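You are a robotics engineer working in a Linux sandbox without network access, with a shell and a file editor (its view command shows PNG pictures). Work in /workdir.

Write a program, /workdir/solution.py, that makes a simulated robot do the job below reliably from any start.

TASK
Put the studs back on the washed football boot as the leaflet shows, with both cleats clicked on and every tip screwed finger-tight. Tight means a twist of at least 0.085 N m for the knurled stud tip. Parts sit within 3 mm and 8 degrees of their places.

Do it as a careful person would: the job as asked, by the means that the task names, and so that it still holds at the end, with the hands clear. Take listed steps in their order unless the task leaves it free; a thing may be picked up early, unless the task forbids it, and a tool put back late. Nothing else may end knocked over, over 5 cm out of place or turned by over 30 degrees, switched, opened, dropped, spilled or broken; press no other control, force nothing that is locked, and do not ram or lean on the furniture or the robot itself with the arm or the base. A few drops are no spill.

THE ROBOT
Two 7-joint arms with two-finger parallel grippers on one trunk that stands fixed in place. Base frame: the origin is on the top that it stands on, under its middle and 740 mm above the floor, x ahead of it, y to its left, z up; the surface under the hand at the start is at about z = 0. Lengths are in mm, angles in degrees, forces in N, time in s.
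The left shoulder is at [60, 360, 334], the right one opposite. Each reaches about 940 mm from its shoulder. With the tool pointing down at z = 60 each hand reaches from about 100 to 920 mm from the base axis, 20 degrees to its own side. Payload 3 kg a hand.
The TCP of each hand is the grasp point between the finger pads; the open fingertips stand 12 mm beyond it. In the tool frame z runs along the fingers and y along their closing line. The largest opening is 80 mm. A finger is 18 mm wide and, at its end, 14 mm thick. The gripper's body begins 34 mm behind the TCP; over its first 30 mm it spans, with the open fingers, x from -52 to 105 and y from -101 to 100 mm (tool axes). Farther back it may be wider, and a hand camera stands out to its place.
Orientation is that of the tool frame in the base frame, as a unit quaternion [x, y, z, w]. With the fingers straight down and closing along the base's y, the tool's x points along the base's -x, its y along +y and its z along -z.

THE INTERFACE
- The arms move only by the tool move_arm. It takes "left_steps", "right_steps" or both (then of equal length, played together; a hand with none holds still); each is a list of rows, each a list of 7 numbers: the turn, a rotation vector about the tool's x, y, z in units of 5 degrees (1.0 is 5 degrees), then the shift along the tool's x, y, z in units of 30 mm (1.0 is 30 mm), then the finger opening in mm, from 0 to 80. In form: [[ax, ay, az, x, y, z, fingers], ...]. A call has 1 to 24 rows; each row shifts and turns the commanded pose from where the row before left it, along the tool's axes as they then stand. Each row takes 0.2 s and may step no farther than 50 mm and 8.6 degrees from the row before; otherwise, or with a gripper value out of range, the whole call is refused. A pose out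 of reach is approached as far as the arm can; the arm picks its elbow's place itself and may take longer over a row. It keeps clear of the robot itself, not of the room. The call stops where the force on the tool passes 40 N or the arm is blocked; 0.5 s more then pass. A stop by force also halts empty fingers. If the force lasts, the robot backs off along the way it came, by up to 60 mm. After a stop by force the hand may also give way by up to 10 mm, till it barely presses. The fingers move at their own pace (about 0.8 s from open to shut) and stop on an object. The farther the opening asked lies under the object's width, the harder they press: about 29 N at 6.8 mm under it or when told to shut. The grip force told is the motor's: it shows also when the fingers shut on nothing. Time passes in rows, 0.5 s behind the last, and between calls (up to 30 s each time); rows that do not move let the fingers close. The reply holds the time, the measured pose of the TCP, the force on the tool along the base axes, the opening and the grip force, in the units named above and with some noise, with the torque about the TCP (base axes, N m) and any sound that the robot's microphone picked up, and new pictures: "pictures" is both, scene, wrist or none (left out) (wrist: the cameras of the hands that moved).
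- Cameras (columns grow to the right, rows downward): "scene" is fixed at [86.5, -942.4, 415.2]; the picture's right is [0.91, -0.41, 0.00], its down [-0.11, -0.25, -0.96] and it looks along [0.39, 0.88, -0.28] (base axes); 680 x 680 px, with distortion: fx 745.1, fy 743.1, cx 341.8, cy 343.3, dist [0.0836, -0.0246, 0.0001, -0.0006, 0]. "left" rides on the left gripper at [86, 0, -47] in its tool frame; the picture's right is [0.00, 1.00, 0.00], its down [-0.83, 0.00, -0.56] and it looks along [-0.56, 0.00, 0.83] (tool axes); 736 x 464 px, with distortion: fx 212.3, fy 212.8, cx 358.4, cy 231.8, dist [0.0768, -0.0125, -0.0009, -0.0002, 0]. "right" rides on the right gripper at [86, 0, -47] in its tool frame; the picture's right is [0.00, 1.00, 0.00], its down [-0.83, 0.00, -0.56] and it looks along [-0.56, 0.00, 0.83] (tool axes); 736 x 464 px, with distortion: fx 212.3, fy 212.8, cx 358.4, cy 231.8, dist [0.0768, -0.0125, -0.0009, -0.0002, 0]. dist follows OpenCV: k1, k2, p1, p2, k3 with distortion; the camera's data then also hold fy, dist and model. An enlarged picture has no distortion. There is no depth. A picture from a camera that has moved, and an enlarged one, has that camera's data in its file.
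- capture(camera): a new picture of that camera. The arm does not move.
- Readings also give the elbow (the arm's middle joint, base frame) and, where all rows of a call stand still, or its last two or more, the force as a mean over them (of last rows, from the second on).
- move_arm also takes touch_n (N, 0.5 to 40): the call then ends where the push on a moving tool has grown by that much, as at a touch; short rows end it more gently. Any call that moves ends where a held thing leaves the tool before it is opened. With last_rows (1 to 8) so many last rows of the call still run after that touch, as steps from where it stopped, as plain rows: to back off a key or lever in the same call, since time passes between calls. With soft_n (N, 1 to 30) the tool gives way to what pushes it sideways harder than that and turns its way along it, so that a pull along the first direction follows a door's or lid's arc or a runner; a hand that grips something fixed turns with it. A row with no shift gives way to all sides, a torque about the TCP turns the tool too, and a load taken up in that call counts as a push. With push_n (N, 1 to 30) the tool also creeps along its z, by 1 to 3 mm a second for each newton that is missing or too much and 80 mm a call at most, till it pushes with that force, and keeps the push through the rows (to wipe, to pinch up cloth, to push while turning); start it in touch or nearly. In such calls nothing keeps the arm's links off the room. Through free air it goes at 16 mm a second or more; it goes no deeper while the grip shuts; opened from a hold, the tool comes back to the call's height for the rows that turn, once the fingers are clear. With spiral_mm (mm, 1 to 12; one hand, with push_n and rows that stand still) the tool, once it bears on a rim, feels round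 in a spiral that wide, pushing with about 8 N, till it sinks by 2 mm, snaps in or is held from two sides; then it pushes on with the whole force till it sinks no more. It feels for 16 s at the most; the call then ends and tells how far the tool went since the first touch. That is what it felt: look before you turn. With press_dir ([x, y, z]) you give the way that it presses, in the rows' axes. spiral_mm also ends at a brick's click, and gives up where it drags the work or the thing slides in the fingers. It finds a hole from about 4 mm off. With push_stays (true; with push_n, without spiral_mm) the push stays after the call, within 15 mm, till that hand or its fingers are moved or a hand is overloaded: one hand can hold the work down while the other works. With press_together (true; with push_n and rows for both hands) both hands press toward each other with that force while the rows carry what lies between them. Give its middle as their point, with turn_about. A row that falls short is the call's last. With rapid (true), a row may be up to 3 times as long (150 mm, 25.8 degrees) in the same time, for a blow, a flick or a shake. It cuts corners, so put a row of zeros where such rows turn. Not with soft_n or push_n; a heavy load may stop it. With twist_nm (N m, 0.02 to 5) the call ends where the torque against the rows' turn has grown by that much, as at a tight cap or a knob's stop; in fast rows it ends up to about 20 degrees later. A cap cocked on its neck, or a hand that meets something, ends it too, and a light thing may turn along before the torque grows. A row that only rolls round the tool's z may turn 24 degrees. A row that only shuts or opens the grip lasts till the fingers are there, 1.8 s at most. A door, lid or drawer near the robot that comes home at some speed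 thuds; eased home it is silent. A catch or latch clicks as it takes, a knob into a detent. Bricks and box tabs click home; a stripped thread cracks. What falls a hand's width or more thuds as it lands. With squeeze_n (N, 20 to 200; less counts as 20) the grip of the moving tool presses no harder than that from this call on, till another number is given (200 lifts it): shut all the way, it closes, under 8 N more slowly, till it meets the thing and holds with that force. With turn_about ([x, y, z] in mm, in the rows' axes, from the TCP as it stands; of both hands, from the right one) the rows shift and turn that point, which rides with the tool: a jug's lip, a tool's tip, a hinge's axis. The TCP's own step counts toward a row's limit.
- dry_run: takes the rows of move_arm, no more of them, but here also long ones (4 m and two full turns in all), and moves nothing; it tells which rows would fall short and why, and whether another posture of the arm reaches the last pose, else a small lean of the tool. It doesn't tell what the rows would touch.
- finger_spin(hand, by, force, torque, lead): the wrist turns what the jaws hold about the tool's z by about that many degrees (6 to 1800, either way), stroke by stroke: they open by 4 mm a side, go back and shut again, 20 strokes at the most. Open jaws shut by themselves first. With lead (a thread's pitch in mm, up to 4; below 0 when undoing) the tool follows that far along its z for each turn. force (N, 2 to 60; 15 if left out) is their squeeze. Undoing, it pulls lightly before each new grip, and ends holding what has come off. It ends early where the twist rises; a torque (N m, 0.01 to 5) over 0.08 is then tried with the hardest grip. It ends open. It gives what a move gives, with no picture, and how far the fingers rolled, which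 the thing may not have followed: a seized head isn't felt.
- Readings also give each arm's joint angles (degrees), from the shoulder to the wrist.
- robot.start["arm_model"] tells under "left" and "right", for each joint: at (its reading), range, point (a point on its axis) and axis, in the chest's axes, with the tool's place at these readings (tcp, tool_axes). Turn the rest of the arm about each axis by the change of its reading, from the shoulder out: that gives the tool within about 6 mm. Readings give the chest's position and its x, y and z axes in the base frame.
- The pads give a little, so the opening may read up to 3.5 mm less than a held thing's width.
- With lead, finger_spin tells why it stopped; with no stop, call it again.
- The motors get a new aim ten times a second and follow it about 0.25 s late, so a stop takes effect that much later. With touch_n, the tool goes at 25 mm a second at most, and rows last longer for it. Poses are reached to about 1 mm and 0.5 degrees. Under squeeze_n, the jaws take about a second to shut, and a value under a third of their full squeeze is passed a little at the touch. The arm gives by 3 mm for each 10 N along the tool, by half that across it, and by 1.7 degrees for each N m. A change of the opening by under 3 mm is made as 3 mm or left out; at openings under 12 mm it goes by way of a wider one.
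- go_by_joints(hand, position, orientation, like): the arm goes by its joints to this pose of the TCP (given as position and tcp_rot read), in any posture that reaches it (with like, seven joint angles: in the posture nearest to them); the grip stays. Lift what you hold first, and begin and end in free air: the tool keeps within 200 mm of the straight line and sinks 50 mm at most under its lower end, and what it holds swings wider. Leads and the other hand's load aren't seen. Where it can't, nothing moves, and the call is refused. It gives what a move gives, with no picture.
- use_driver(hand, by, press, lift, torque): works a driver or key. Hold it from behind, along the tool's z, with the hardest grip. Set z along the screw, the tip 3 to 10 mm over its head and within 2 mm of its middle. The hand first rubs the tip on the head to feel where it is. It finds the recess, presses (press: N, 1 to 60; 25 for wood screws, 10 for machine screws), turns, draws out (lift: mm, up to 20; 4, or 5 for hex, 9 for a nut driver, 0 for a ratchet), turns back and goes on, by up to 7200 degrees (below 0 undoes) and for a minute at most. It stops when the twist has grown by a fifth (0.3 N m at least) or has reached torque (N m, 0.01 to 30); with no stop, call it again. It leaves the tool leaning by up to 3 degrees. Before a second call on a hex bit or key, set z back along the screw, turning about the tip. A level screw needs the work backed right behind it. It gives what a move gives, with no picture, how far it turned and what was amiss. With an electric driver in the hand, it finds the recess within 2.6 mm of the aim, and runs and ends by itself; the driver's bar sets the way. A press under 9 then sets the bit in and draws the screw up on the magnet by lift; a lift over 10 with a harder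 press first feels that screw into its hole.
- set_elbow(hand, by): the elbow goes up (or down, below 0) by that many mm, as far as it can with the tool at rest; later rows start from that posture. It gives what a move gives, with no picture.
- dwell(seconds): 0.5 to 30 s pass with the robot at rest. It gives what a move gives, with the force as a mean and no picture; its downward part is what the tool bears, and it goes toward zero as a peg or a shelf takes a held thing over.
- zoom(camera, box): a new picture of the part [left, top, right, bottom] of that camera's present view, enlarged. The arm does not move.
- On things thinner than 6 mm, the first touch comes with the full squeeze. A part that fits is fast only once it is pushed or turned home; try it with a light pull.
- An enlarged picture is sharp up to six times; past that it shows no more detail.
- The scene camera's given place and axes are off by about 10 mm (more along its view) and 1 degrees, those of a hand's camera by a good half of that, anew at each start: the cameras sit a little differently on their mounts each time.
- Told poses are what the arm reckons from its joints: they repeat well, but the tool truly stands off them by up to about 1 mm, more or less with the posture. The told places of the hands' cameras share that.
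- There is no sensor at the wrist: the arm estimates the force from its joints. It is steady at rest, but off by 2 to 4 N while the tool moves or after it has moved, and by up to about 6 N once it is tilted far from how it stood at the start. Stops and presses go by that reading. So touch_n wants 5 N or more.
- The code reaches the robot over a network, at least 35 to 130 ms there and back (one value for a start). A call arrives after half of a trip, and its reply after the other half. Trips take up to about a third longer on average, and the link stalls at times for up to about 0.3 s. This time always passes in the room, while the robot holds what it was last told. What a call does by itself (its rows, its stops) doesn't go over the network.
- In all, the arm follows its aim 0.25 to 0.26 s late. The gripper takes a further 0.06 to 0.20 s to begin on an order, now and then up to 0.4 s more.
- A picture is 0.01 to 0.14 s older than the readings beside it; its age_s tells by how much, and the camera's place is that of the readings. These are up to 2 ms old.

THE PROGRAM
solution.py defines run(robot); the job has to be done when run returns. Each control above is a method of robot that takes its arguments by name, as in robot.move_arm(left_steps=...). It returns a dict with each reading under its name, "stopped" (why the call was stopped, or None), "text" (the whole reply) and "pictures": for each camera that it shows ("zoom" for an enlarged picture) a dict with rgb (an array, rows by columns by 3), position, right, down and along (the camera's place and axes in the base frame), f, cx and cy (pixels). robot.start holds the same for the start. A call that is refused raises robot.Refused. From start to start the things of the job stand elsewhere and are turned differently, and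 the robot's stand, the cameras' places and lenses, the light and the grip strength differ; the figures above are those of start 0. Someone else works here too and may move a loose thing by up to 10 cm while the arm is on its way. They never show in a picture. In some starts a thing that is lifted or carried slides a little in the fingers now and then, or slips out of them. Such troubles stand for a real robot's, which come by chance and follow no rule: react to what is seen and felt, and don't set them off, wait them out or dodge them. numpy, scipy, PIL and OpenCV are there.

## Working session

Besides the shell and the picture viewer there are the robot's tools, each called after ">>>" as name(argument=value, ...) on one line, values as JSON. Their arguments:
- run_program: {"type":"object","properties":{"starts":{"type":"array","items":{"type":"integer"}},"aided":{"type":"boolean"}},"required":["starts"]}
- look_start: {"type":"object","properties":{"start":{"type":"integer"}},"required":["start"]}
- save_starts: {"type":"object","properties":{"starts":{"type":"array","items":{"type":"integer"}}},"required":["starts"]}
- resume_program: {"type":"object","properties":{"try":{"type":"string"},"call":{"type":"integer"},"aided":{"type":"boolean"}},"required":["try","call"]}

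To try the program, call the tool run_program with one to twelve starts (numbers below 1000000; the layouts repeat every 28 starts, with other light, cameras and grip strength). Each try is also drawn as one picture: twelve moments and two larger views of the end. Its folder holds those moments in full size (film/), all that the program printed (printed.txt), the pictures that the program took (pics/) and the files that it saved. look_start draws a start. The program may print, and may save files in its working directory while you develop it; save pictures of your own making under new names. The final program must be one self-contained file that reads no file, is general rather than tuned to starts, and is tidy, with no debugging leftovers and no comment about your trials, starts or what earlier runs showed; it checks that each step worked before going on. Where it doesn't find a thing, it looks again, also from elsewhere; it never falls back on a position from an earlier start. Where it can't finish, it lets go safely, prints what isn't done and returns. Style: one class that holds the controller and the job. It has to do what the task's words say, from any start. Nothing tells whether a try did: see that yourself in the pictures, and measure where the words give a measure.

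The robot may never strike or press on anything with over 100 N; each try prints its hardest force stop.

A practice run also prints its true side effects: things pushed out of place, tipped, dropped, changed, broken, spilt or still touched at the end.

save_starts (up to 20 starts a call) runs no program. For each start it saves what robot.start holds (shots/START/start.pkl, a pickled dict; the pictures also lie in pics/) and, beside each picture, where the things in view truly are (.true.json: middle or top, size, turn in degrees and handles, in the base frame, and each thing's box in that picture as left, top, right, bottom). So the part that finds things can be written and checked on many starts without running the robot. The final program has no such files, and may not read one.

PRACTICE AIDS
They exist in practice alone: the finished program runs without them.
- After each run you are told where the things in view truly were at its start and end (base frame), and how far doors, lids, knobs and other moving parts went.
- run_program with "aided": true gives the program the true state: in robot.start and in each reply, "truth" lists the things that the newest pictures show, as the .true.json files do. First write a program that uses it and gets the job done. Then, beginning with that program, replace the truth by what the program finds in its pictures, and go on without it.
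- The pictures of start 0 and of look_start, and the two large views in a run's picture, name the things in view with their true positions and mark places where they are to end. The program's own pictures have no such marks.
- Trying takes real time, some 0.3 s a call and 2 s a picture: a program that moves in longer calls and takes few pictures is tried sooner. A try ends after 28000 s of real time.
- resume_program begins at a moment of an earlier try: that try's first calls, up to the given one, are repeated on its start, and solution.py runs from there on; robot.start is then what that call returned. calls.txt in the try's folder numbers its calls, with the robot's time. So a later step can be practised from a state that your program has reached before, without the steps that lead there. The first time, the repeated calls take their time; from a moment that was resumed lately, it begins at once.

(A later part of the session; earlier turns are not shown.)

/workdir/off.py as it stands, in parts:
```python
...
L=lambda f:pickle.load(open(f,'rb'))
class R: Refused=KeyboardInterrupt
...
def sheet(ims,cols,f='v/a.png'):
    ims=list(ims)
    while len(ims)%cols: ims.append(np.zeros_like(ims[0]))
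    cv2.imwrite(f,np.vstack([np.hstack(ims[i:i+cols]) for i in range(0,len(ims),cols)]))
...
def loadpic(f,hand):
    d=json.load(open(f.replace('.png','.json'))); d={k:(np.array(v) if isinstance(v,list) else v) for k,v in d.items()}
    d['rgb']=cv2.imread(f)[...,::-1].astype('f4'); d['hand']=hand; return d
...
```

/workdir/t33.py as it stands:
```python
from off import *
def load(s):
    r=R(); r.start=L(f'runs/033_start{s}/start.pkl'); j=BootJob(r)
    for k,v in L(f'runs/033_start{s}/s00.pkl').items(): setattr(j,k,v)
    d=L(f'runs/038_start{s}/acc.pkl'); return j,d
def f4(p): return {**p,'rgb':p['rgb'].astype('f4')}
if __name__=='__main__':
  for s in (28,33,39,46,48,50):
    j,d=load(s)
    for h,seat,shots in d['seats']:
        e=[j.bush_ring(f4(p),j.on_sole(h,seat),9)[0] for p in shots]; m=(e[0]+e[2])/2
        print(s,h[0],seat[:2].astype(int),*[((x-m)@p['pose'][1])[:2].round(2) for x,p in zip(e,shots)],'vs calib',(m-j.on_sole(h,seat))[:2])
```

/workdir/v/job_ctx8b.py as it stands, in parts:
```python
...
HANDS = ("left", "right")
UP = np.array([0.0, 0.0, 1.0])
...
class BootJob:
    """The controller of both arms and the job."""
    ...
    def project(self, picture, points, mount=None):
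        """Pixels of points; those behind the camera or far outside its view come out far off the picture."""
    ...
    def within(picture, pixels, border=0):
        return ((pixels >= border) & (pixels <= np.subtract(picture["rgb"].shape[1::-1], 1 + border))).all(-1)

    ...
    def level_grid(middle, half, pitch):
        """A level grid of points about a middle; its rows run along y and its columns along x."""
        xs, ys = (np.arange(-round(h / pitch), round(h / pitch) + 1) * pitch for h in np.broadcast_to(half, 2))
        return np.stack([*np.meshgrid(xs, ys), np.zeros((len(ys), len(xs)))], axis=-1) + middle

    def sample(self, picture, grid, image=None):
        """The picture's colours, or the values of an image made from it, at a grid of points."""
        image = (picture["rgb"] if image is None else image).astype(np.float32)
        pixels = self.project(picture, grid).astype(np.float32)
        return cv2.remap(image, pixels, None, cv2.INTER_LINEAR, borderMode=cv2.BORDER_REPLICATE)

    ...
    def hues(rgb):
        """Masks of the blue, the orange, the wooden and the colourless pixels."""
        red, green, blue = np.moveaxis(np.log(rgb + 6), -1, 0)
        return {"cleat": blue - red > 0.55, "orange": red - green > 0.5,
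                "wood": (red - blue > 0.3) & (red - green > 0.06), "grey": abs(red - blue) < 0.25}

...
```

```bash
cd /workdir && sed -n 1,45p runs/033_start50/log.txt | cut -c1-210; grep -h -B4 "click_on" runs/033_*/log.txt | grep "offer\|wriggle\|click_on\|!" | cut -c1-170; sed -n '/^290/,/^345/p' runs/033_start39/log.txt | cut -c1-250
```

```text
22  get_bearings left -> None mount[1.35, -7.23, 6.47, -0.12, -0.2, -0.14] sole[290.1 -49.   -0.   -0.2] leaf[ 535.6 -231.7  -10. ] 
50  get_bearings right -> None mount[-0.41, 1.69, 2.09, -0.52, 0.5, -0.62] sole[291.2 -48.4   0.    0.2] leaf[ 538.6 -231.7  -10. ] 
82  survey [[ 191.2  -48.4]
 [ 361.2  201.6]
 [ 411.2  -48.4]
 [ 361.2  -> None {'peg board': '[339.2 256.5  99.5]', 'block': '[ 321.6 -299.9   90. ]'} w[318 228]1.7 w[326 180]1.7 w[359 286]1.7 w[350 335]1.7 o[310 278]1.6 o[302 327]1.6 t[417 -91]1.6 t[400 -49]1.5 c[210 17
82   plan_fetch (cleat [210.3 169.9   7. ]  1.54) (cleat [411.9 120.2   7. ] -> <r [156   0   0   0   0] c0.5 (cleat [210.3 169.9   7. ]  1.54)>  
109   examine right -> (cleat [209.7 170.8   7. ]  2.00) k1 w21.0 T blue [-0.7 -0.8  0. ]/0 
128     check_grip right -> (cleat [-1.   0.4  6.3]  0.62) k2 w12.7 T blue [-0.3 -0.5  0.4]/0 
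128     sight_seat right [  0.  -27.  147.3] -> [291.1 -75.8 147.5] k3 w12.7  
133    offer right [  0.  -27.  147.3] -> None p[291.8 -75.9 162.2] F[0.  1.3 0.3] w12.7 g38.2 sunk-2.0 
139    wriggle right [  0.  -27.  147.3] 1.8 -> None p[291.1 -76.1 157.1] F[-2.8 -1.6  4.3] w12.6 g38.2 sunk3.1 
151   click_on RAISED Trouble('the cleat does not snap on') p[291.  -75.7 156.1] F[-11.1  -6.7  29.9] w12.6 g37.7
151  mount_part RAISED Trouble('the cleat does not snap on') 
155   check_grip right -> (cleat [-1.1  0.6  5.9] [-0.16, 0.0, -0.99] 0.65) k4 w12.6 T blue [-0.3 -1.   0.3]/7 
171  put_aside right left right -> None <r [] c0.0 (cleat [480.   31.2   7. ]  2.00)>T blue [-2.  -0.2  0. ]/0 
171   plan_fetch (cleat [480.   31.2   7. ]  2.00) (cleat [411.9 120.2   7. ] -> <l [192   0   0   0   0] c0.3 (cleat [480.   31.2   7. ]  2.00)>  
185   examine left -> (cleat [478.6  30.9   7. ]  2.00) k5 w21.0 T blue [-0.6  0.1  0. ]/0 
196     check_grip left -> (cleat [-0.4  0.3  6.7]  0.65) k6 w12.6 T blue [-0.3 -0.8  0.3]/0 
196     sight_seat left [  0.  -27.  147.3] -> [290.7 -76.1 147.1] k7 w12.6  
200    offer left [  0.  -27.  147.3] -> None p[290.6 -76.3 160.8] F[ 0.2 -2.2  1.1] w12.6 g38.2 sunk-0.2 
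202    wriggle left [  0.  -27.  147.3] 1.8 -> None p[289.9 -77.  157.4] F[-1.  -1.8  7.5] w12.6 g37.4 sunk3.2 
207    ! move_arm ['heard: snap'] None
210   click_on left [  0.  -27.  147.3] -> True p[289.7 -76.5 156.3] F[-1.1 -0.7  1.1] w19.6 g0.1 
214   excess left cleat [  0.  -27.  147.3] -> 0.1  
215  mount_part cleat [  0.  -27.  147.3] -> None DONE boot[292.1 -48.5  -0.7] 
215   plan_fetch (cleat [411.9 120.2   7. ]  1.52) left right -> <l [180   0   0   0   0] c0.1 (cleat [411.9 120.2   7. ]  1.52)>  
223   examine left -> (cleat [411.4 119.6   7. ]  2.00) k8 w21.0 T blue [-0.4  0.4  0. ]/0 
239     check_grip left -> (cleat [-0.7  0.2  5.5]  0.64) k9 w12.7 T blue [ 0.1 -0.4  0.7]/0 
239     sight_seat left [ -3.  -90.  147.3] -> [ 285.5 -139.3  147.1] k10 w12.7  
244    offer left [ -3.  -90.  147.3] -> None p[ 285.4 -139.8  161. ] F[-1.  -1.1  0.9] w12.7 g37.8 sunk-1.8 
246    wriggle left [ -3.  -90.  147.3] 1.8 -> None p[ 285.9 -139.4  155.8] F[0.7 1.5 8.6] w12.6 g38.1 sunk3.4 
251    ! move_arm ['heard: snap'] None
254   click_on left [ -3.  -90.  147.3] -> True p[ 285.3 -139.   153.3] F[ 0.6 -1.4  0.3] w19.6 g0.1 
258   excess left cleat [ -3.  -90.  147.3] -> -0.3  
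259  mount_part cleat [ -3.  -90.  147.3] -> None DONE boot[291.8 -48.8  -1.3] 
259   plan_fetch (orange [310.2 278.1  21. ]  1.64) (orange [302.1 327.5  21. -> <r [132   0   0   0   0] c0.4 (orange [310.2 278.1  21. ]  1.64)>  
269   examine right -> (orange [310. 279.  21.]  2.00) k11 w24.6 T orang[ 0. -1.  0.]/0 
281    check_grip right -> (orange [-0.9 -0.3  8.9]  0.80) k12 w16.5 T orang[-0.8 -0.8  0.9]/1 
281    sight_seat right [-21.  91. 150.] -> [271.3  41.7 150.2] k13 w16.5  
285   offer right [-21.  91. 150.] -> None p[270.6  41.2 163.9] F[-0.3  0.7 -0.7] w16.5 g38.3 sunk0.8 
287   wriggle right [-21.  91. 150.] 2.8 -> None p[270.6  41.9 157.3] F[-0.2  0.9  5.6] w16.5 g37.9 sunk7.3 
293   excess right orange [-21.  91. 150.] -> 0.6  
295  mount_part orange [-21.  91. 150.] -> None DONE boot[290.2 -49.7  -1.3] 
295   plan_fetch (orange [302.1 327.5  21. ]  1.63) left right -> <r [168   0   0   0   0] c0.4 (orange [302.1 327.5  21. ]  1.63)>  
132    offer left [  0.  -27.  147.3] -> None p[289.5 -75.8 158.1] F[-1.   0.2  1.3] w12.5 g23.0 sunk3.3 
132    wriggle left [  0.  -27.  147.3] 1.8 -> None p[289.5 -75.8 158.1] F[-1.   0.2  1.3] w12.5 g23.0 sunk3.3 
139    ! move_arm ['heard: snap'] None
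141   click_on left [  0.  -27.  147.3] -> True p[290.3 -76.3 155.7] F[-1.9 -0.6  0.6] w19.8 g0.5 
187    offer right [ -3.  -90.  147.3] -> None p[ 287.2 -139.5  160.8] F[ 0.6 -0.2 -0.1] w13.2 g22.9 sunk-0.2 
189    wriggle right [ -3.  -90.  147.3] 1.8 -> None p[ 287.5 -140.5  157.1] F[-1.3  1.   8.2] w13.2 g22.9 sunk3.5 
192    ! move_arm ['heard: snap'] None
194   click_on right [ -3.  -90.  147.3] -> True p[ 287.4 -140.8  156.2] F[ 0.   1.  -0.6] w20.2 g0.1 
147    offer right [  0.  -27.  147.3] -> None p[239.1 -75.4 162.1] F[0.5 0.5 0.1] w13.0 g26.0 sunk-0.8 
149    wriggle right [  0.  -27.  147.3] 1.8 -> None p[239.6 -75.3 157.8] F[-2.2 -1.1  7.6] w13.0 g26.2 sunk3.5 
153    ! move_arm ['heard: snap'] None
154   click_on right [  0.  -27.  147.3] -> True p[239.6 -75.3 156.8] F[-1.6  0.5  1.9] w19.8 g0.1 
324    offer left [ -3.  -90.  147.3] -> None p[ 236.4 -138.5  160.7] F[0.  0.5 1.3] w13.0 g26.0 sunk-0.2 
326    wriggle left [ -3.  -90.  147.3] 1.8 -> None p[ 236.4 -138.9  156.9] F[-0.2  1.   8.6] w13.0 g26.0 sunk3.6 
331    ! move_arm ['heard: snap'] None
333   click_on left [ -3.  -90.  147.3] -> True p[ 236.2 -138.1  156.1] F[ 0.8 -0.2  1.2] w20.2 g0.0 
149    offer right [  0.  -27.  147.3] -> None p[289.  -76.4 161.8] F[-0.1 -0.8 -0.7] w12.2 g44.0 sunk0.5 
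151    wriggle right [  0.  -27.  147.3] 1.8 -> None p[289.2 -75.4 158. ] F[-1.8  0.7 10.2] w12.4 g43.9 sunk4.3 
157    ! move_arm ['heard: snap'] None
158   click_on right [  0.  -27.  147.3] -> True p[289.2 -76.7 155.8] F[-1.7  0.1 -0.6] w19.3 g0.0 
255    offer right [ -3.  -90.  147.3] -> None p[ 285.9 -138.4  157. ] F[-2.  -0.4  1.3] w12.7 g43.9 sunk4.3 
255    wriggle right [ -3.  -90.  147.3] 1.8 -> None p[ 285.9 -138.4  157. ] F[-2.  -0.4  1.3] w12.7 g43.9 sunk4.3 
260    ! move_arm ['heard: snap'] None
262   click_on right [ -3.  -90.  147.3] -> True p[ 285.9 -138.2  155.6] F[-1.  -0.1 -1.6] w19.8 g0.0 
135    offer left [  0.  -27.  147.3] -> None p[290.3 -77.  158.8] F[ 1.4 -0.3  0.8] w12.6 g30.7 sunk3.1 
135    wriggle left [  0.  -27.  147.3] 1.8 -> None p[290.3 -77.  158.8] F[ 1.4 -0.3  0.8] w12.6 g30.7 sunk3.1 
142    ! move_arm ['heard: snap'] None
145   click_on left [  0.  -27.  147.3] -> True p[290.3 -76.9 157.4] F[ 0.9 -1.  -0.7] w19.6 g0.1 
182    offer left [ -3.  -90.  147.3] -> None p[ 287.6 -139.5  158.7] F[ 0.6 -0.1 -0.5] w12.9 g31.5 sunk4.2 
182    wriggle left [ -3.  -90.  147.3] 1.8 -> None p[ 287.6 -139.5  158.7] F[ 0.6 -0.1 -0.5] w12.9 g31.5 sunk4.2 
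186    ! move_arm ['heard: snap'] None
188   click_on left [ -3.  -90.  147.3] -> True p[ 287.5 -139.6  157.2] F[ 1.2 -0.5 -1.3] w19.9 g0.1 
132    offer left [  0.  -27.  147.3] -> None p[289.8 -26.8 162.1] F[-3.1  1.2 -1.1] w12.7 g42.7 sunk0.0 
134     ! move_arm ['heard: snap'] None
134    wriggle left [  0.  -27.  147.3] 1.8 -> None p[289.2 -26.3 157.3] F[-6.1  4.2  5.7] w12.7 g43.2 sunk4.9 
136   click_on left [  0.  -27.  147.3] -> True p[289.8 -26.4 156.4] F[-1.3  2.1 -0.5] w19.7 g0.1 
341    offer left [ -3.  -90.  147.3] -> None p[286.8 -89.9 160.5] F[-3.6  0.  -0.3] w12.7 g43.5 sunk-0.2 
343     ! move_arm ['heard: snap'] None
343    wriggle left [ -3.  -90.  147.3] 1.8 -> None p[287.3 -90.5 155.6] F[-2.9  0.4  8.8] w12.7 g42.4 sunk4.7 
345   click_on left [ -3.  -90.  147.3] -> True p[287.1 -89.7 154.2] F[-3.   1.2 -1.7] w19.6 g0.0 
133    offer right [  0.  -27.  147.3] -> None p[291.8 -75.9 162.2] F[0.  1.3 0.3] w12.7 g38.2 sunk-2.0 
139    wriggle right [  0.  -27.  147.3] 1.8 -> None p[291.1 -76.1 157.1] F[-2.8 -1.6  4.3] w12.6 g38.2 sunk3.1 
151   click_on RAISED Trouble('the cleat does not snap on') p[291.  -75.7 156.1] F[-11.1  -6.7  29.9] w12.6 g37.7
200    offer left [  0.  -27.  147.3] -> None p[290.6 -76.3 160.8] F[ 0.2 -2.2  1.1] w12.6 g38.2 sunk-0.2 
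202    wriggle left [  0.  -27.  147.3] 1.8 -> None p[289.9 -77.  157.4] F[-1.  -1.8  7.5] w12.6 g37.4 sunk3.2 
207    ! move_arm ['heard: snap'] None
210   click_on left [  0.  -27.  147.3] -> True p[289.7 -76.5 156.3] F[-1.1 -0.7  1.1] w19.6 g0.1 
244    offer left [ -3.  -90.  147.3] -> None p[ 285.4 -139.8  161. ] F[-1.  -1.1  0.9] w12.7 g37.8 sunk-1.8 
246    wriggle left [ -3.  -90.  147.3] 1.8 -> None p[ 285.9 -139.4  155.8] F[0.7 1.5 8.6] w12.6 g38.1 sunk3.4 
251    ! move_arm ['heard: snap'] None
254   click_on left [ -3.  -90.  147.3] -> True p[ 285.3 -139.   153.3] F[ 0.6 -1.4  0.3] w19.6 g0.1 
290    check_grip right -> (orange [3.3 1.2 8.9]  0.65) k11 w16.3 T orang[ 1.6  3.2 -1.9]/0 
290   offer RAISED Trouble('the orange collar has shifted in the fingers') p[267.2  42.9 207.8] F[-1.2  1.4 -0.9] w16.3 g44.3
290  mount_part RAISED Trouble('the orange collar has shifted in the fingers') 
291   check_grip right -> (orange [3.6 1.  9.3]  0.64) k12 w16.3 T orang[ 1.7  3.3 -1.8]/0 
297   travel RAISED Trouble('the orange collar slipped out of the fingers') p[475.6  -5.9 264.8] F[-2.1  0.8 -1.9] w0.0 g34.2 [  32.7    4.6    7.6  123.1    0.5   53.5 -138.9]
297  put_aside RAISED Trouble('the orange collar slipped out of the fingers') p[475.6  -5.9 264.8] F[-2.1  0.8 -1.9] w0.0 g34.2
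303  survey [475.6  -5.9 264.8] -> None {'peg board': '[270.  228.8 102.3]', 'block': '[ 319.7 -300.7   90. ]'} w[250 199]1.7 w[261 151]1.7 o[475  -7]1.7 w[288 259]1.7 w[277 308]1.6 o[228 298]1.6 t[ 254 -385]1.5 t[ 270 -439]1.4 t[ 327 -396]1.4 t[ 401
303   plan_fetch (orange [475.2  -6.6   5. ]  1.67) (orange [228.2 297.8  21. -> <r [144   0   0   0   0] c0.3 (orange [475.2  -6.6   5. ]  1.67)>  
315   examine right -> (orange [475.4  -6.7   5. ]  2.00) k13 w25.1 T orang[0.6 0.7 0. ]/0 
327    check_grip right -> (orange [1.2 0.8 9.1]  0.77) k14 w16.8 T orang[-0.3  1.4 -0.2]/0 
327    sight_seat right [-21.  91. 150.] -> [268.   43.2 150.3] k15 w16.8  
332   offer right [-21.  91. 150.] -> None p[269.4  44.1 164.7] F[ 0.1  1.2 -2. ] w16.8 g44.1 sunk1.6 
334   wriggle right [-21.  91. 150.] 2.8 -> None p[269.8  44.2 157.4] F[0.5 0.6 7.8] w16.6 g43.8 sunk8.9 
340   excess right orange [-21.  91. 150.] -> -0.2  
341  mount_part orange [-21.  91. 150.] -> None DONE boot[289.1 -47.8   0. ] 
341   plan_fetch (orange [228.2 297.8  21. ]  1.60) left right -> <r [156   0   0   0   0] c0.7 (orange [228.2 297.8  21. ]  1.60)>  
349   examine right -> (orange [230.  298.7  21. ]  2.00) k16 w25.1 T orang[0.  0.3 0. ]/0 
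360    check_grip right -> (orange [0.1 1.1 8.9]  0.76) k17 w16.8 T orang[ 0.5 -0.3  0.2]/0 
360    sight_seat right [ 21.  91. 150.] -> [311.2  42.8 150.3] k18 w16.8  
363   offer right [ 21.  91. 150.] -> None p[312.6  43.  164.3] F[-2.  -0.4 -1.1] w16.8 g44.8 sunk1.1 
365   wriggle right [ 21.  91. 150.] 2.8 -> None p[312.8  43.2 157.2] F[-2.2 -2.9  9.5] w16.8 g44.1 sunk8.2 
372   excess right orange [ 21.  91. 150.] -> -0.4  
374  mount_part orange [ 21.  91. 150.] -> None DONE boot[290.3 -48.2   0. ] 
374   plan_fetch (tip [ 254.2 -385.2    8. ]  1.50) (tip [ 269.6 -438.7    8. -> <r [0 0 0 0 0] c0.1 (tip [ 400.7 -257.1    8. ]  1.29)>  
381   examine right -> (tip [ 399.  -256.7    8. ]  2.00) k19 w20.9 T knurl[ 1.  -0.3  0. ]/0 
396     check_grip right -> (tip [-1.4 -0.3 11.5]  0.65) k20 w12.7 T knurl[0.9 0.4 0.6]/0 
396     sight_seat right [-21.  91. 150.] -> [269.9  43.4 150.3] k21 w12.7  
399    offer right [-21.  91. 150.] -> None p[270.3  42.9 170.2] F[-1.5  1.1 -0.1] w12.7 g44.4 sunk-0.2 
399    wriggle right [-21.  91. 150.] -1.6 -> None p[270.3  42.9 170.2] F[-1.5  1.1 -0.1] w12.7 g44.4 sunk-0.2 
457    ! finger_spin [] None 400.0 3 -136.7 83.0
482    ! finger_spin [] the twist at the wrist rose to the torque asked for 116.0 3 83.0 -20.6
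482   screw_in right [-21.  91. 150.] -> True p[270.2  41.9 167. ] F[-2.1  0.3 -1.5] w21.6 g0.1 
486   excess right tip [-21.  91. 150.] -> 0.1  
487  mount_part tip [-21.  91. 150.] -> None DONE boot[291.  -47.6   0. ] 
487   plan_fetch (tip [ 254.2 -385.2    8. ]  1.50) (tip [ 269.6 -438.7    8. -> <l [216  -8   0  -6   9] c0.7 (tip [ 254.2 -385.2    8. ]  1.50)>  
505   examine left -> (tip [ 254.4 -384.8    8. ]  2.00) k22 w20.7 T knurl[ 0.6 -0.2  0. ]/0 
515    check_grip left -> (tip [-6.2 -0.3 10.3] [-0.13, -0.0, -0.99] 0.61) k23 w12.2 T knurl[0.7 0.6 0.6]/1 
528   put_aside left left right -> None <l [] c0.0 (tip [480.   -7.6   8. ]  2.00)>T knurl[1.  0.6 0. ]/0 
528   plan_fetch (tip [480.   -7.6   8. ]  2.00) (tip [ 269.6 -438.7    8. ]  -> <r [144   0   0   0   0] c0.2 (tip [480.   -7.6   8. ]  2.00)>  
540   examine right -> (tip [480.3  -7.7   8. ]  2.00) k24 w20.9 T knurl[0.7 0.7 0. ]/0 
552     check_grip right -> (tip [ 0.1 -0.5 10.7]  0.61) k25 w12.2 T knurl[0.3 0.4 0.3]/0 
552     sight_seat right [ 21.  91. 150.] -> [311.1  40.9 150.3] k26 w12.2  
557    offer right [ 21.  91. 150.] -> None p[311.8  41.  169.4] F[-1.7 -0.4 -1.8] w12.2 g43.8 sunk0.8 
557    wriggle right [ 21.  91. 150.] -1.6 -> None p[311.8  41.  169.4] F[-1.7 -0.4 -1.8] w12.2 g43.8 sunk0.8 
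614    ! finger_spin [] None 400.0 3 -139.5 79.6
638    ! finger_spin [] the twist at the wrist rose to the torque asked for 110.0 3 79.6 -22.8
638   screw_in right [ 21.  91. 150.] -> True p[312.3  41.2 166.5] F[-0.9  0.9 -1.6] w20.9 g0.1 
642   excess right tip [ 21.  91. 150.] -> -0.2  
643  mount_part tip [ 21.  91. 150.] -> None DONE boot[290.2 -50.2   0. ] cpu8
643   plan_fetch (white [250.1 199.4  19.5]  1.70) (white [260.7 151.1  19.5] -> <r [264   0   0   0   0] c0.7 (white [250.1 199.4  19.5]  1.70)>  
655   examine right -> (white [250.8 201.8  19.5]  2.00) k27 w25.1 T white[ 0.2 -0.8  0.5]/0 
670    check_grip right -> (white [-0.4  0.1 10.8]  0.58) k28 w16.8 T white[-0.5  0.7 -0.5]/0 
670    sight_seat right [-28.   -5.  146.4] -> [262.1 -54.6 146.7] k29 w16.8  
676   offer right [-28.   -5.  146.4] -> None p[262.2 -54.4 160.8] F[-0.9  0.8 -2. ] w16.8 g43.6 sunk1.1 
678   wriggle right [-28.   -5.  146.4] 2.8 -> None p[262.2 -53.6 156.9] F[-4.6 -0.8  8.2] w16.8 g43.5 sunk5.0 
684   excess right white [-28.   -5.  146.4] -> 0.1  
685  mount_part white [-28.   -5.  146.4] -> None DONE boot[290.1 -49.6   0. ] 
685   plan_fetch (white [260.7 151.1  19.5]  1.70) (white [288.  259.4  19.5] -> <r [252   0   0   0   0] c0.6 (white [260.7 151.1  19.5]  1.70)>  
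694   examine right -> (white [261.2 153.   19.5]  2.00) k30 w25.1 T white[ 0.8 -1.   0.5]/0 
714    check_grip right -> (white [ 2.4  0.5 10.2]  0.59) k31 w16.1 T white[ 3.1  0.7 -1.2]/0 
714    sight_seat right [ 28.   -5.  146.4] -> [317.1 -53.9 146.7] k32 w16.1  
717   offer right [ 28.   -5.  146.4] -> None p[318.3 -54.2 157.8] F[-0.9  0.6 -1.1] w16.1 g43.8 sunk5.4 
717   wriggle right [ 28.   -5.  146.4] 2.8 -> None p[318.3 -54.2 157.8] F[-0.9  0.6 -1.1] w16.1 g43.8 sunk5.4 
722   excess right white [ 28.   -5.  146.4] -> -0.1  
724  mount_part white [ 28.   -5.  146.4] -> None DONE boot[289.1 -48.9   0. ] 
724   plan_fetch (white [288.  259.4  19.5]  1.67) (white [277.4 307.8  19.5] -> <r [132   0   0   0   0] c0.5 (white [288.  259.4  19.5]  1.67)>  
733   examine right -> (white [289.2 260.5  19.5]  2.00) k33 w25.1 T white[-0.2  0.5  0.5]/0 
747    check_grip right -> (white [ 0.7 -0.4 10.1]  0.69) k34 w16.1 T white[-0.1 -0.8 -0. ]/0 
747    sight_seat right [-29.  -50.  146.4] -> [260.4 -98.1 146.7] k35 w16.1  
753   offer right [-29.  -50.  146.4] -> None p[260.7 -98.4 156.8] F[-1.6  1.5 -0.6] w16.1 g43.4 sunk5.0 
753   wriggle right [-29.  -50.  146.4] 2.8 -> None p[260.7 -98.4 156.8] F[-1.6  1.5 -0.6] w16.1 g43.4 sunk5.0 
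758   excess right white [-29.  -50.  146.4] -> -0.2  
760  mount_part white [-29.  -50.  146.4] -> None DONE boot[289.3 -48.    0. ] 
760   plan_fetch (white [277.4 307.8  19.5]  1.62) (white [ 238.9 -113.7    3 -> <r [168   0   0   0   0] c0.5 (white [277.4 307.8  19.5]  1.62)>  
767   examine right -> (white [279.  309.4  19.5]  2.00) k36 w25.1 T white[-0.   0.6  0.5]/0 
782    check_grip right -> (white [ 2.4  0.2 10.4]  0.59) k37 w16.3 T white[ 1.5 -0.9  0.4]/0 
782    sight_seat right [ 29.  -50.  146.4] -> [317.6 -98.7 146.7] k38 w16.3  
788   offer right [ 29.  -50.  146.4] -> None p[318.1 -99.4 159.9] F[-2.2 -0.2 -1.7] w16.3 g43.9 sunk3.5 
788   wriggle right [ 29.  -50.  146.4] 2.8 -> None p[318.1 -99.4 159.9] F[-2.2 -0.2 -1.7] w16.3 g43.9 sunk3.5 
794   excess right white [ 29.  -50.  146.4] -> -0.5  
795  mount_part white [ 29.  -50.  146.4] -> None DONE boot[288.5 -48.8   0. ] 
795   plan_fetch (tip [ 269.6 -438.7    8. ]  1.44) (tip [ 326.7 -396.5    8. -> <r [224  -8   0  -6   9] c2.5 (tip [ 269.6 -438.7    8. ]  1.44)>  
809   examine right -> (tip [ 269.6 -437.8    8. ]  2.00) k39 w20.9 T knurl[ 0.4 -0.2  0. ]/0 
817    check_grip right -> (tip [-5.2 -0.6  9.7] [-0.13, -0.0, -0.99] 0.64) k40 w12.7 T knurl[1.2 0.7 1.1]/1 
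837   put_aside right left right -> None <r [] c0.0 (tip [480.   -8.8   8. ]  2.00)>T knurl[ 0.  -1.2  0. ]/0 
837   plan_fetch (tip [480.   -8.8   8. ]  2.00) (tip [ 326.7 -396.5    8. ]  -> <r [144   0   0   0   0] c0.2 (tip [480.   -8.8   8. ]  2.00)>  
840   examine right -> (tip [479.6 -10.    8. ]  2.00) k41 w20.7 T knurl[ 0.4 -0.   0. ]/0 
851     check_grip right -> (tip [ 0.  -0.3 11.2]  0.74) k42 w12.0 T knurl[0.4 0.3 0.8]/0 
851     sight_seat right [-28.   -5.  146.4] -> [260.4 -53.3 146.7] k43 w12.0  
855    offer right [-28.   -5.  146.4] -> None p[260.5 -54.1 166.4] F[-1.1  0.2 -0.7] w12.0 g44.0 sunk0.6 
855    wriggle right [-28.   -5.  146.4] -1.6 -> None p[260.5 -54.1 166.4] F[-1.1  0.2 -0.7] w12.0 g44.0 sunk0.6 
916    ! finger_spin [] None 400.0 3 -145.1 64.2
941    ! finger_spin [] the twist at the wrist rose to the torque asked for 111.0 3 64.2 -32.3
941   screw_in right [-28.   -5.  146.4] -> True p[262.2 -54.4 163.1] F[-1.9  0.4 -2.6] w20.2 g0.0 
945   excess right tip [-28.   -5.  146.4] -> 0.1  
946  mount_part tip [-28.   -5.  146.4] -> None DONE boot[288.4 -48.3   0. ] cpu8
946   plan_fetch (tip [ 326.7 -396.5    8. ]  1.42) (tip [ 223.2 -137.2    8. -> <l [272   0   0  -6   9] c0.8 (tip [ 326.7 -396.5    8. ]  1.42)>  
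962   examine left -> (tip [ 327.  -395.9    8. ]  2.00) k44 w20.2 T knurl[ 0.  -0.1  0. ]/0 
970    check_grip left -> (tip [-5.2 -0.4 10.9]  0.52) k45 w12.7 T knurl[ 0.4 -0.9 -0.2]/0 
983   put_aside left left right -> None <l [] c0.2 (tip [480.   -8.3   8. ]  2.00)>T knurl[0.  0.3 0. ]/0 
983   plan_fetch (tip [480.   -8.3   8. ]  2.00) (tip [ 223.2 -137.2    8. ]  -> <r [144   0   0   0   0] c0.2 (tip [480.   -8.3   8. ]  2.00)>  
993   examine right -> (tip [479.5  -8.3   8. ]  2.00) k46 w20.9 T knurl[0.5 0.3 0. ]/0 
1003     check_grip right -> (tip [-0.1 -0.3 10.6]  0.67) k47 w12.0 T knurl[0.2 0.3 0.6]/0 
1003     sight_seat right [ 28.   -5.  146.4] -> [316.9 -55.8 146.7] k48 w12.0  
1008    offer right [ 28.   -5.  146.4] -> None p[316.8 -56.2 166. ] F[-1.7 -0.6 -1.2] w12.7 g43.6 sunk0.3 
1008    wriggle right [ 28.   -5.  146.4] -1.6 -> None p[316.8 -56.2 166. ] F[-1.7 -0.6 -1.2] w12.7 g43.6 sunk0.3 
1068    ! finger_spin [] None 400.0 3 -151.5 60.0
1093    ! finger_spin [] the twist at the wrist rose to the torque asked for 135.0 3 60.0 -34.4
1093   screw_in right [ 28.   -5.  146.4] -> True p[319.1 -56.5 163.3] F[-1.6  0.3 -1.3] w21.6 g0.0 
1097   excess right tip [ 28.   -5.  146.4] -> -0.1  
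1098  mount_part tip [ 28.   -5.  146.4] -> None DONE boot[288.9 -50.8   0. ] cpu5
1098   plan_fetch (tip [ 223.2 -137.2    8. ]  1.27) (tip [ 248.2 -161.6    8. -> <l [201  52   0  -5  10] c3.9 (tip [ 223.2 -137.2    8. ]  1.27)>  cpu12
1130   travel RAISED Trouble('the left arm was held up on its way') p[ 192.2 -148.8   70.4] F[ 1.2  0.9 -0.2] w20.7 g0.0 [ 97.6  33.8  -8.9 117.6 -51.5  62.  -31.4]
1130   pick RAISED Trouble('the left arm was held up on its way') p[ 192.2 -148.8   70.4] F[ 1.2  0.9 -0.2] w20.7 g0.0 [ 97.6  33.8  -8.9 117.6 -51.5  62.  -31.4]
1130  mount_part RAISED Trouble('the left arm was held up on its way') 
1130   plan_fetch (tip [ 223.2 -137.2    8. ]  1.27) (tip [ 248.2 -161.6    8. -> <l [272  50   0  -6   9] c4.4 (tip [ 223.2 -137.2    8. ]  1.27)>  cpu12
1158   examine left -> (tip [ 224.7 -135.2    8. ]  2.00) k49 w20.7 T knurl[ 0.3 -0.8  0. ]/0 
1164    check_grip left -> (tip [-7.2 -0.7 10. ] [0.76, -0.01, -0.65] 0.71) k50 w12.7 T knurl[ 0.7 -0.5  0.5]/0 
1182   put_aside left left right -> None <l [] c0.6 (tip [480.  -10.8   8. ]  2.00)>T knurl[0.  1.8 0. ]/0 
1182   plan_fetch (tip [480.  -10.8   8. ]  2.00) (tip [ 248.2 -161.6    8. ]  -> <r [144   0   0   0   0] c0.2 (tip [480.  -10.8   8. ]  2.00)>  
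1194   examine right -> (tip [479.9  -9.6   8. ]  2.00) k51 w20.9 T knurl[0.1 0.6 0. ]/0 
1208     check_grip right -> (tip [ 0.3  0.1 11.6]  0.72) k52 w12.7 T knurl[0.2 0.6 0.2]/0 
1208     sight_seat right [-29.  -50.  146.4] -> [ 260.  -101.7  146.7] k53 w12.7  
1214    offer right [-29.  -50.  146.4] -> None p[ 260.4 -101.8  166.6] F[-1.1 -0.1 -0.7] w12.7 g43.8 sunk1.0 
1214    wriggle right [-29.  -50.  146.4] -1.6 -> None p[ 260.4 -101.8  166.6] F[-1.1 -0.1 -0.7] w12.7 g43.8 sunk1.0 
1272    ! finger_spin [] None 400.0 3 -149.0 53.4
1296    ! finger_spin [] the twist at the wrist rose to the torque asked for 111.0 3 53.4 -47.1
1296   screw_in right [-29.  -50.  146.4] -> True p[ 261.5 -102.5  163.2] F[-1.3 -0.3 -1.8] w20.7 g0.1 
1300   excess right tip [-29.  -50.  146.4] -> -0.2  
1302  mount_part tip [-29.  -50.  146.4] -> None DONE boot[288.9 -51.7   0. ] cpu18
1302   plan_fetch (tip [ 248.2 -161.6    8. ]  1.25) left right -> <l [ 16 -30   0  -6   9] c5.2 (tip [ 248.2 -161.6    8. ]  1.25)>  cpu10
1326   examine left -> (tip [ 249.3 -164.7    6.8] [-0.17, 0.99, 0.0] 2.00) k54 w20.7 T knurl[ 0.7 -0.3  0.2]/90 
1328   plan_fetch (tip [ 249.3 -164.7    6.8] [-0.17, 0.99, 0.0] 2.00) left ri -> <l [ 86 -33  10   5  10] c6.0 (tip [ 249.3 -164.7    6.8] [-0.17, 0.99, 0.0] 2.00)>  cpu10
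1359   examine left -> (tip [ 249.4 -164.8    6.8] [-0.26, 0.97, 0.0] 2.00) k55 w20.7 T knurl[ 0.6 -0.2  0.2]/90 
1367    check_grip left -> (tip [ 5.9 -0.  10.4] [-0.81, 0.33, 0.49] 0.67) k56 w13.1 T knurl[ 0.4 -0.8  0.5]/90 
1403   put_aside left left right -> None <l [] c5.6 (tip [480.  -11.7   6.8] [0.19, 0.98, 0.0] 2.00)>T knurl[ 2.  -0.3  0.2]/90 
1403   plan_fetch (tip [480.  -11.7   6.8] [0.19, 0.98, 0.0] 2.00) left right -> <r [79 50  0 -2  9] c2.9 (tip [480.  -11.7   6.8] [0.19, 0.98, 0.0] 2.00)>  
1417   examine right -> (tip [481.9 -12.2   6.8] [0.48, 0.88, 0.0] 2.00) k57 w20.9 T knurl[0.1 0.2 0.2]/90 
1418   plan_fetch (tip [481.9 -12.2   6.8] [0.48, 0.88, 0.0] 2.00) left right -> <r [61 50  0 -2  9] c2.9 (tip [481.9 -12.2   6.8] [0.48, 0.88, 0.0] 2.00)>  
1422   examine right -> (tip [481.8 -11.9   6.8] [0.47, 0.88, 0.0] 2.00) k58 w20.9 T knurl[ 0.2 -0.1  0.2]/90 
1430    check_grip right -> (tip [-1.3  1.  11.1] [-0.63, 0.0, -0.78] 0.59) k59 w12.4 T knurl[ 1.4 -0.1 -0.3]/90 
1448   put_aside right left right -> None <r [] c4.3 (tip [ 357.7 -364.7   26. ]  2.00)>T knurl[ 0.3 -0.3  0. ]/0 
1448   plan_fetch (tip [ 357.7 -364.7   26. ]  2.00) left right -> <l [348   0   0   0   0] c0.3 (tip [ 357.7 -364.7   26. ]  2.00)>  
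1465   examine left -> (tip [ 358.3 -365.    26. ]  2.00) k60 w21.2 T knurl[-0.3 -0.   0. ]/0 
1479     check_grip left -> (tip [ 0.2  0.3 10.8]  0.65) k61 w12.7 T knurl[-0.2 -0.1  0.3]/1 
1479     sight_seat left [ 29.  -50.  146.4] -> [ 319.4 -100.7  146.7] k62 w12.7  
1484    offer left [ 29.  -50.  146.4] -> None p[ 319.9 -101.6  165.7] F[-0.8  0.7  0. ] w12.7 g44.1 sunk1.1 
1484    wriggle left [ 29.  -50.  146.4] -1.6 -> None p[ 319.9 -101.6  165.7] F[-0.8  0.7  0. ] w12.7 g44.1 sunk1.1 
1541    ! finger_spin [] None 400.0 3 61.8 -145.4
1566    ! finger_spin [] the twist at the wrist rose to the torque asked for 111.0 3 -145.4 -42.4
1566   screw_in left [ 29.  -50.  146.4] -> True p[ 317.9 -101.7  164.9] F[-1.8  1.1 -1.1] w21.4 g0.0 
1570   excess left tip [ 29.  -50.  146.4] -> -0.5  
1571  mount_part tip [ 29.  -50.  146.4] -> None DONE boot[290.  -51.2   0. ] cpu31
```

```bash
cd /workdir && cat t36.py; echo ----; cat t35.py | head -40; python t36.py 2>&1 | tail -15; cat /tmp/mock_all.txt
```

```text
from t33 import *
GT=iter([.6,-1.75,-1.4,.3,-.95,-.55,-1.6, -.5,.35, .9,1.15,0,1.2,-.9,1.1,-.8,1.55, 1.1,.95,0,-1, -1.8,1.35,-.55,.15,-2.4,-.95, .15,-.55,-.7,-.7,0,-.35,0,-.9])
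rows=[]
for s in (28,33,39,46,48,50):
    j,d=load(s)
    for r in d['picks']:
        gt=next(GT); part=r['part']; place,axes=r['grip']['pose']; h=r['hand']
        sp,sa=r['side']['held']; eye=(j.viewpoint(r['side'])[0]-sp)@sa; gt=gt-20.5*eye[0]/abs(eye[1])+(.9 if part['kind']=='white' else 0)*0
        def est(p):
            p=f4(p); g=j.search(p,[part],3)[0]; return j.refine(j.cut_out(p,part['at'],24,8),g,np.diag([3,3,.01]))['at']
        e=[est(p) for p in r['shots']]
        X=lambda a:((a-place)@axes)[0]
        tri=dz=np.nan
        if len(e)>1:
            A=[];b=[]
            for p,x in zip(r['shots'],e):
                u=j.unit(x-j.viewpoint(p)[0]); M=np.eye(3)-np.outer(u,u); A.append(M); b.append(M@x)
            t=np.linalg.lstsq(np.vstack(A[:2]),np.hstack(b[:2]),rcond=None)[0]; tri=X(t); dz=t[2]-part['at'][2]
        opp=X((e[0]+e[2])/2) if len(e)>2 else np.nan
        touch=r['touch'][0][0][2]-12-j.ground(part['at']) if 'touch' in r else np.nan
        c=r['check']['at']; sight=c-j.lens[h]['position']; z0=r['prior']['at'][2]
        los=lambda z:c[0]+(z-c[2])*sight[0]/sight[2]
        drift=((r['open']['pose'][0]-r['above'][0])@axes)[0]; d2=((place-r['open']['pose'][0])@axes)
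        rows.append([gt,r['prior']['at'][0],X(e[0]),tri,opp,c[0],los(z0),los(z0-touch),touch])
        if part['kind']=='white' or (s,h)==(33,'left'): rows.pop(); continue
        rows[-1]=tuple(rows[-1])
        0 and print(s,h[0],part['kind'][0],'gt %.1f prior %.1f near %.1f tri %.1f opp %.1f check %.1f los %.1f lostouch %.1f touch %.1f'%tuple(rows[-1]),'dz %.1f z0 %.1f drift %.1f'%(dz,z0,drift),d2.round(1),'y %.1f %.1f'%(r['prior']['at'][1],c[1]),r['w'])
R_=np.array(rows); print('zero',R_[:,0].std())
for k,n in enumerate('prior near tri opp check los lostouch'.split(),1):
    e=R_[:,k]-R_[:,0]; print(n,np.nanmean(e).round(2),np.nanstd(e).round(2),np.nanmax(abs(e)).round(2))

for w in (.3,.5,.7):
    for name,k in (('los',6),('lostouch',7)):
        e=w*R_[:,k]+(1-w)*R_[:,1]-R_[:,0]; print(w,name,e.mean().round(2),e.std().round(2),e.round(1) if w==.5 else '')
print((R_[:,1]-R_[:,0]).round(1)); print((R_[:,6]-R_[:,0]).round(1)); print((R_[:,7]-R_[:,0]).round(1)); print((R_[:,4]-R_[:,0]).round(1)); print(R_[:,0].round(1))
----
from t33 import *
GT=iter([.6,-1.75,-1.4,.3,-.95,-.55,-1.6, -.5,.35, .9,1.15,0,1.2,-.9,1.1,-.8,1.55, 1.1,.95,0,-1, -1.8,1.35,-.55,.15,-2.4,-.95, .15,-.55,-.7,-.7,0,-.35,0,-.9])
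rows=[]
for s in (28,33,39,46,48,50):
    j,d=load(s)
    for r in d['picks']:
        gt=next(GT); part=r['part']; place,axes=r['grip']['pose']; h=r['hand']
        def est(p):
            p=f4(p); g=j.search(p,[part],3)[0]; return j.refine(j.cut_out(p,part['at'],24,8),g,np.diag([3,3,.01]))['at']
        e=[est(p) for p in r['shots']]
        X=lambda a:((a-place)@axes)[0]
        tri=dz=np.nan
        if len(e)>1:
            A=[];b=[]
            for p,x in zip(r['shots'],e):
                u=j.unit(x-j.viewpoint(p)[0]); M=np.eye(3)-np.outer(u,u); A.append(M); b.append(M@x)
            t=np.linalg.lstsq(np.vstack(A[:2]),np.hstack(b[:2]),rcond=None)[0]; tri=X(t); dz=t[2]-part['at'][2]
        opp=X((e[0]+e[2])/2) if len(e)>2 else np.nan
        touch=r['touch'][0][0][2]-12-j.ground(part['at']) if 'touch' in r else np.nan
        c=r['check']['at']; sight=c-j.lens[h]['position']; z0=r['prior']['at'][2]
        los=lambda z:c[0]+(z-c[2])*sight[0]/sight[2]
        drift=((r['open']['pose'][0]-r['above'][0])@axes)[0]; d2=((place-r['open']['pose'][0])@axes)
        rows.append([gt,r['prior']['at'][0],X(e[0]),tri,opp,c[0],los(z0),los(z0-touch),touch])
        print(s,h[0],part['kind'][0],'gt %.1f prior %.1f near %.1f tri %.1f opp %.1f check %.1f los %.1f lostouch %.1f touch %.1f'%tuple(rows[-1]),'dz %.1f z0 %.1f drift %.1f'%(dz,z0,drift),d2.round(1),'y %.1f %.1f'%(r['prior']['at'][1],c[1]),r['w'])
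R_=np.array(rows); print('zero',R_[:,0].std())
for k,n in enumerate('prior near tri opp check los lostouch'.split(),1):
    e=R_[:,k]-R_[:,0]; print(n,np.nanmean(e).round(2),np.nanstd(e).round(2),np.nanmax(abs(e)).round(2))
print('los-prior',(R_[:,6]-R_[:,1]).round(1)); print('gt-prior',(R_[:,0]-R_[:,1]).round(1)); print('touch',R_[:,8].round(1))
for w in (0,.2,.35,.5): e=(1-w)*R_[:,1]+w*R_[:,6]-R_[:,0]; print(w,e.mean().round(2),e.std().round(2),abs(e).max().round(2))
opp -0.09 0.52 1.02
check 0.01 0.7 1.71
los 0.05 0.82 1.87
lostouch 0.77 0.76 2.19
0.3 los 0.11 0.51 
0.3 lostouch 0.32 0.49 
0.5 los 0.09 0.57 [-0.   1.3  1.4  0.   0.8  0.2 -0.1 -0.  -0.6 -0.2 -0.6  0.1 -0.5  0.7 -1.  -0.7 -0.4  0.   0.2  0.2 -1.1  0.4  0.3  0.2  0.2  0.3  0.4  0.1  0.1  0.8]
0.5 lostouch 0.45 0.54 [ 0.2  1.4  1.6  0.2  1.   0.3  0.   0.3 -0.3  0.  -0.2  0.4 -0.1  1.  -0.  -0.3  0.3  0.9  0.7  0.6 -0.7  0.8  1.   0.1  0.8  0.5  1.1 -0.   1.   0.8]
0.7 los 0.08 0.66 
0.7 lostouch 0.58 0.62 
[ 0.   0.7  1.   0.3  0.5  0.2 -0.1 -0.  -0.6 -0.1 -0.5  0.4 -0.7  1.1 -0.4 -0.4  0.   0.3  0.5 -0.5 -0.7  0.1  0.8 -0.1  0.2  0.9  0.5 -0.   0.2  0.3]
[-0.1  1.9  1.8 -0.3  1.2  0.3  0.  -0.  -0.7 -0.3 -0.7 -0.3 -0.4  0.4 -1.6 -1.  -0.7 -0.2 -0.2  1.  -1.6  0.8 -0.2  0.6  0.2 -0.3  0.4  0.3  0.1  1.3]
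[ 0.4  2.2  2.2  0.1  1.6  0.4  0.2  0.6  0.   0.2  0.1  0.3  0.5  1.   0.4 -0.3  0.6  1.6  0.8  1.7 -0.7  1.5  1.1  0.3  1.4  0.   1.7 -0.   1.7  1.4]
[ nan  0.6  0.1  0.2  0.4  nan -0.5  0.1 -0.7  0.1 -0.8  0.2 -1.   nan -0.1  nan  nan  0.1  nan  nan  nan -1.   nan -0.1  nan  0.8  nan  nan  0.1  nan]
[ 0.6 -1.5 -1.2  0.2 -0.7 -0.5  0.5  0.9  0.5  0.1  0.5 -0.7  0.6 -0.8  0.8  0.7  0.2 -1.2 -1.   1.   0.2 -0.2 -1.6  0.2 -0.7 -0.6 -0.8  0.1 -0.5  0.1]
0 cpu53 picks21 c[-78 144]:r-8 t[-81 -38]:l-16 t[ 74 113]:l-16 t[ -60 -122]:l-16 t[ -40 -342]:l-8 t[   3 -234]/180:r44 t[190 120]/90:l50
```

```bash
cd /workdir; cat t46.py; cat /tmp/mock_all.txt; grep -m2 survey -A3 runs/033_start46/log.txt | cut -c1-200 | head; sed -n 1,3p runs/033_start46/calls.txt; grep -n zoom runs/033_start46/calls.txt | sed -n 22,40p | cut -c1-120
```

```text
from off import *
run='033_start46'
r=R(); r.start=L(f'runs/{run}/start.pkl'); j=BootJob(r)
for k,v in L(f'runs/{run}/s00.pkl').items(): setattr(j,k,v)
ims=[]; g=j.level_grid([230,200,12],170,1.0)
for f in sorted(glob.glob(f'runs/{run}/pics/*_zoom.png'))[:42]:
    p=loadpic(f,'right')
    if p['position'][2]<330: continue
    m=j.within(p,j.project(p,g),0)
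    if m[100:240,100:240].mean()>.15:
        im=np.clip(j.sample(p,g)[...,::-1]*1.2*m[...,None],0,255).astype('uint8').copy(); cv2.putText(im,os.path.basename(f)[:3],(5,20),0,.6,(0,255,255),2); ims.append(im)
sheet(ims[:8],4)
0 cpu53 picks21 c[-78 144]:r-8 t[-81 -38]:l-16 t[ 74 113]:l-16 t[ -60 -122]:l-16 t[ -40 -342]:l-8 t[   3 -234]/180:r44 t[190 120]/90:l50
1 cpu82 picks20 c[-83 159]:r8 c[-54 369]:l47 o[135 369]:l-8 t[ -91 -311]:l-30 R4/0s t[-72  32]:l-23b4 R4/2s t[ -64 -365]:l-32b-1
88  survey [[ 189.9  -48.8]
 [ 359.9  201.2]
 [ 409.9  -48.8]
 [ 359.9  -> None {'block': '[ 223.7 -248.4  112.9]'} w[253 250]1.7 w[226 205]1.7 w[133 155]1.7 w[155 188]1.7 t[ 277 -220]1.7 t[ 353 -110]1.6 o[182 233]1.6 o[209 277]1.6 t[403 -95]1.5 c[436 224]1.5 c[
--
227   survey [208.5 277.3   5. ] -> None {'block': '[ 223.7 -248.4  112.9]', 'peg board': '[196.9 200.4  58.7]'} w[162 192]1.7 w[231 208]1.7 w[136 149]1.7 w[257 251]1.7 t[ 277 -220]1.7 t[ 353 -110]1.6
227   plan_fetch (orange [188.  234.3  21. ]  1.61) (orange [214.1 276.5  21. -> <r [156   0   0   0   0] c0.4 (orange [188.  234.3  21. ]  1.61)>  
240   examine right -> (orange [187.8 234.5  21. ]  2.00) k9 w24.1 T orang[ 0.2 -0.5  0. ]/0 
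251    check_grip right -> (orange [1.  0.8 8.4]  0.76) k10 w17.1 T orang[0.5 0.1 0.5]/0 
1 2.4 s go_by_joints
2 3.9 s go_by_joints
3 6.3 s go_by_joints
56:56 68.6 s zoom
57:57 68.7 s zoom
58:58 68.8 s zoom
62:62 72.8 s zoom
63:63 72.9 s zoom
64:64 73.0 s zoom
65:65 73.1 s zoom
72:72 83.8 s zoom
73:73 83.9 s zoom
74:74 84.0 s zoom
75:75 84.1 s zoom
79:79 88.4 s zoom
80:80 88.5 s zoom
81:81 88.6 s zoom
82:82 88.7 s zoom
90:90 115.1 s zoom
103:103 129.2 s zoom
105:105 129.5 s zoom
127:127 159.9 s zoom
```

```bash
cd /workdir && cat > t47.py <<'E'
from off import *
run='033_start46'
r=R(); r.start=L(f'runs/{run}/start.pkl'); j=BootJob(r)
for k,v in L(f'runs/{run}/s00.pkl').items(): setattr(j,k,v)
ims=[]; g=j.level_grid([200,200,0],150,1.0); ms=[]
fs=[f for f in sorted(glob.glob(f'runs/{run}/pics/*_zoom.png'))[:42]]
for f in fs:
    p=loadpic(f,'right')
    if p['position'][2]<330: continue
    m=j.within(p,j.project(p,g+12*UP),16)
    if m[100:200,100:200].mean()>.1:
        for h in HANDS:
            p['hand']=h; q={**p,'rgb':p['rgb']/j.tint[h]}
            w=j.hues(j.sample(q,g))['wood']&j.hues(j.sample(q,g+12*UP))['wood']
            im=np.clip(j.sample(q,g+12*UP)[...,::-1]*1.2*(.3+.7*m[...,None]),0,255).astype('uint8').copy(); im[w&m,0]=255
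            cv2.putText(im,os.path.basename(f)[:3]+h[0],(5,20),0,.6,(0,255,255),2); ims.append(im)
        print(os.path.basename(f),p['position'])
print(j.tint)
sheet(ims[:12],4)
E
python t47.py
```

```text
027_zoom.png [ 349.  -103.3  496.3]
037_zoom.png [266.8 -59.2 518.4]
067_zoom.png [156.2 -33.5 398.4]
074_zoom.png [325.8 216.  398.5]
086_zoom.png [427.5 -40.6 400.1]
{'left': array([1.07, 1.12, 0.81], dtype=float32), 'right': array([1.06, 1.03, 0.92], dtype=float32)}
```

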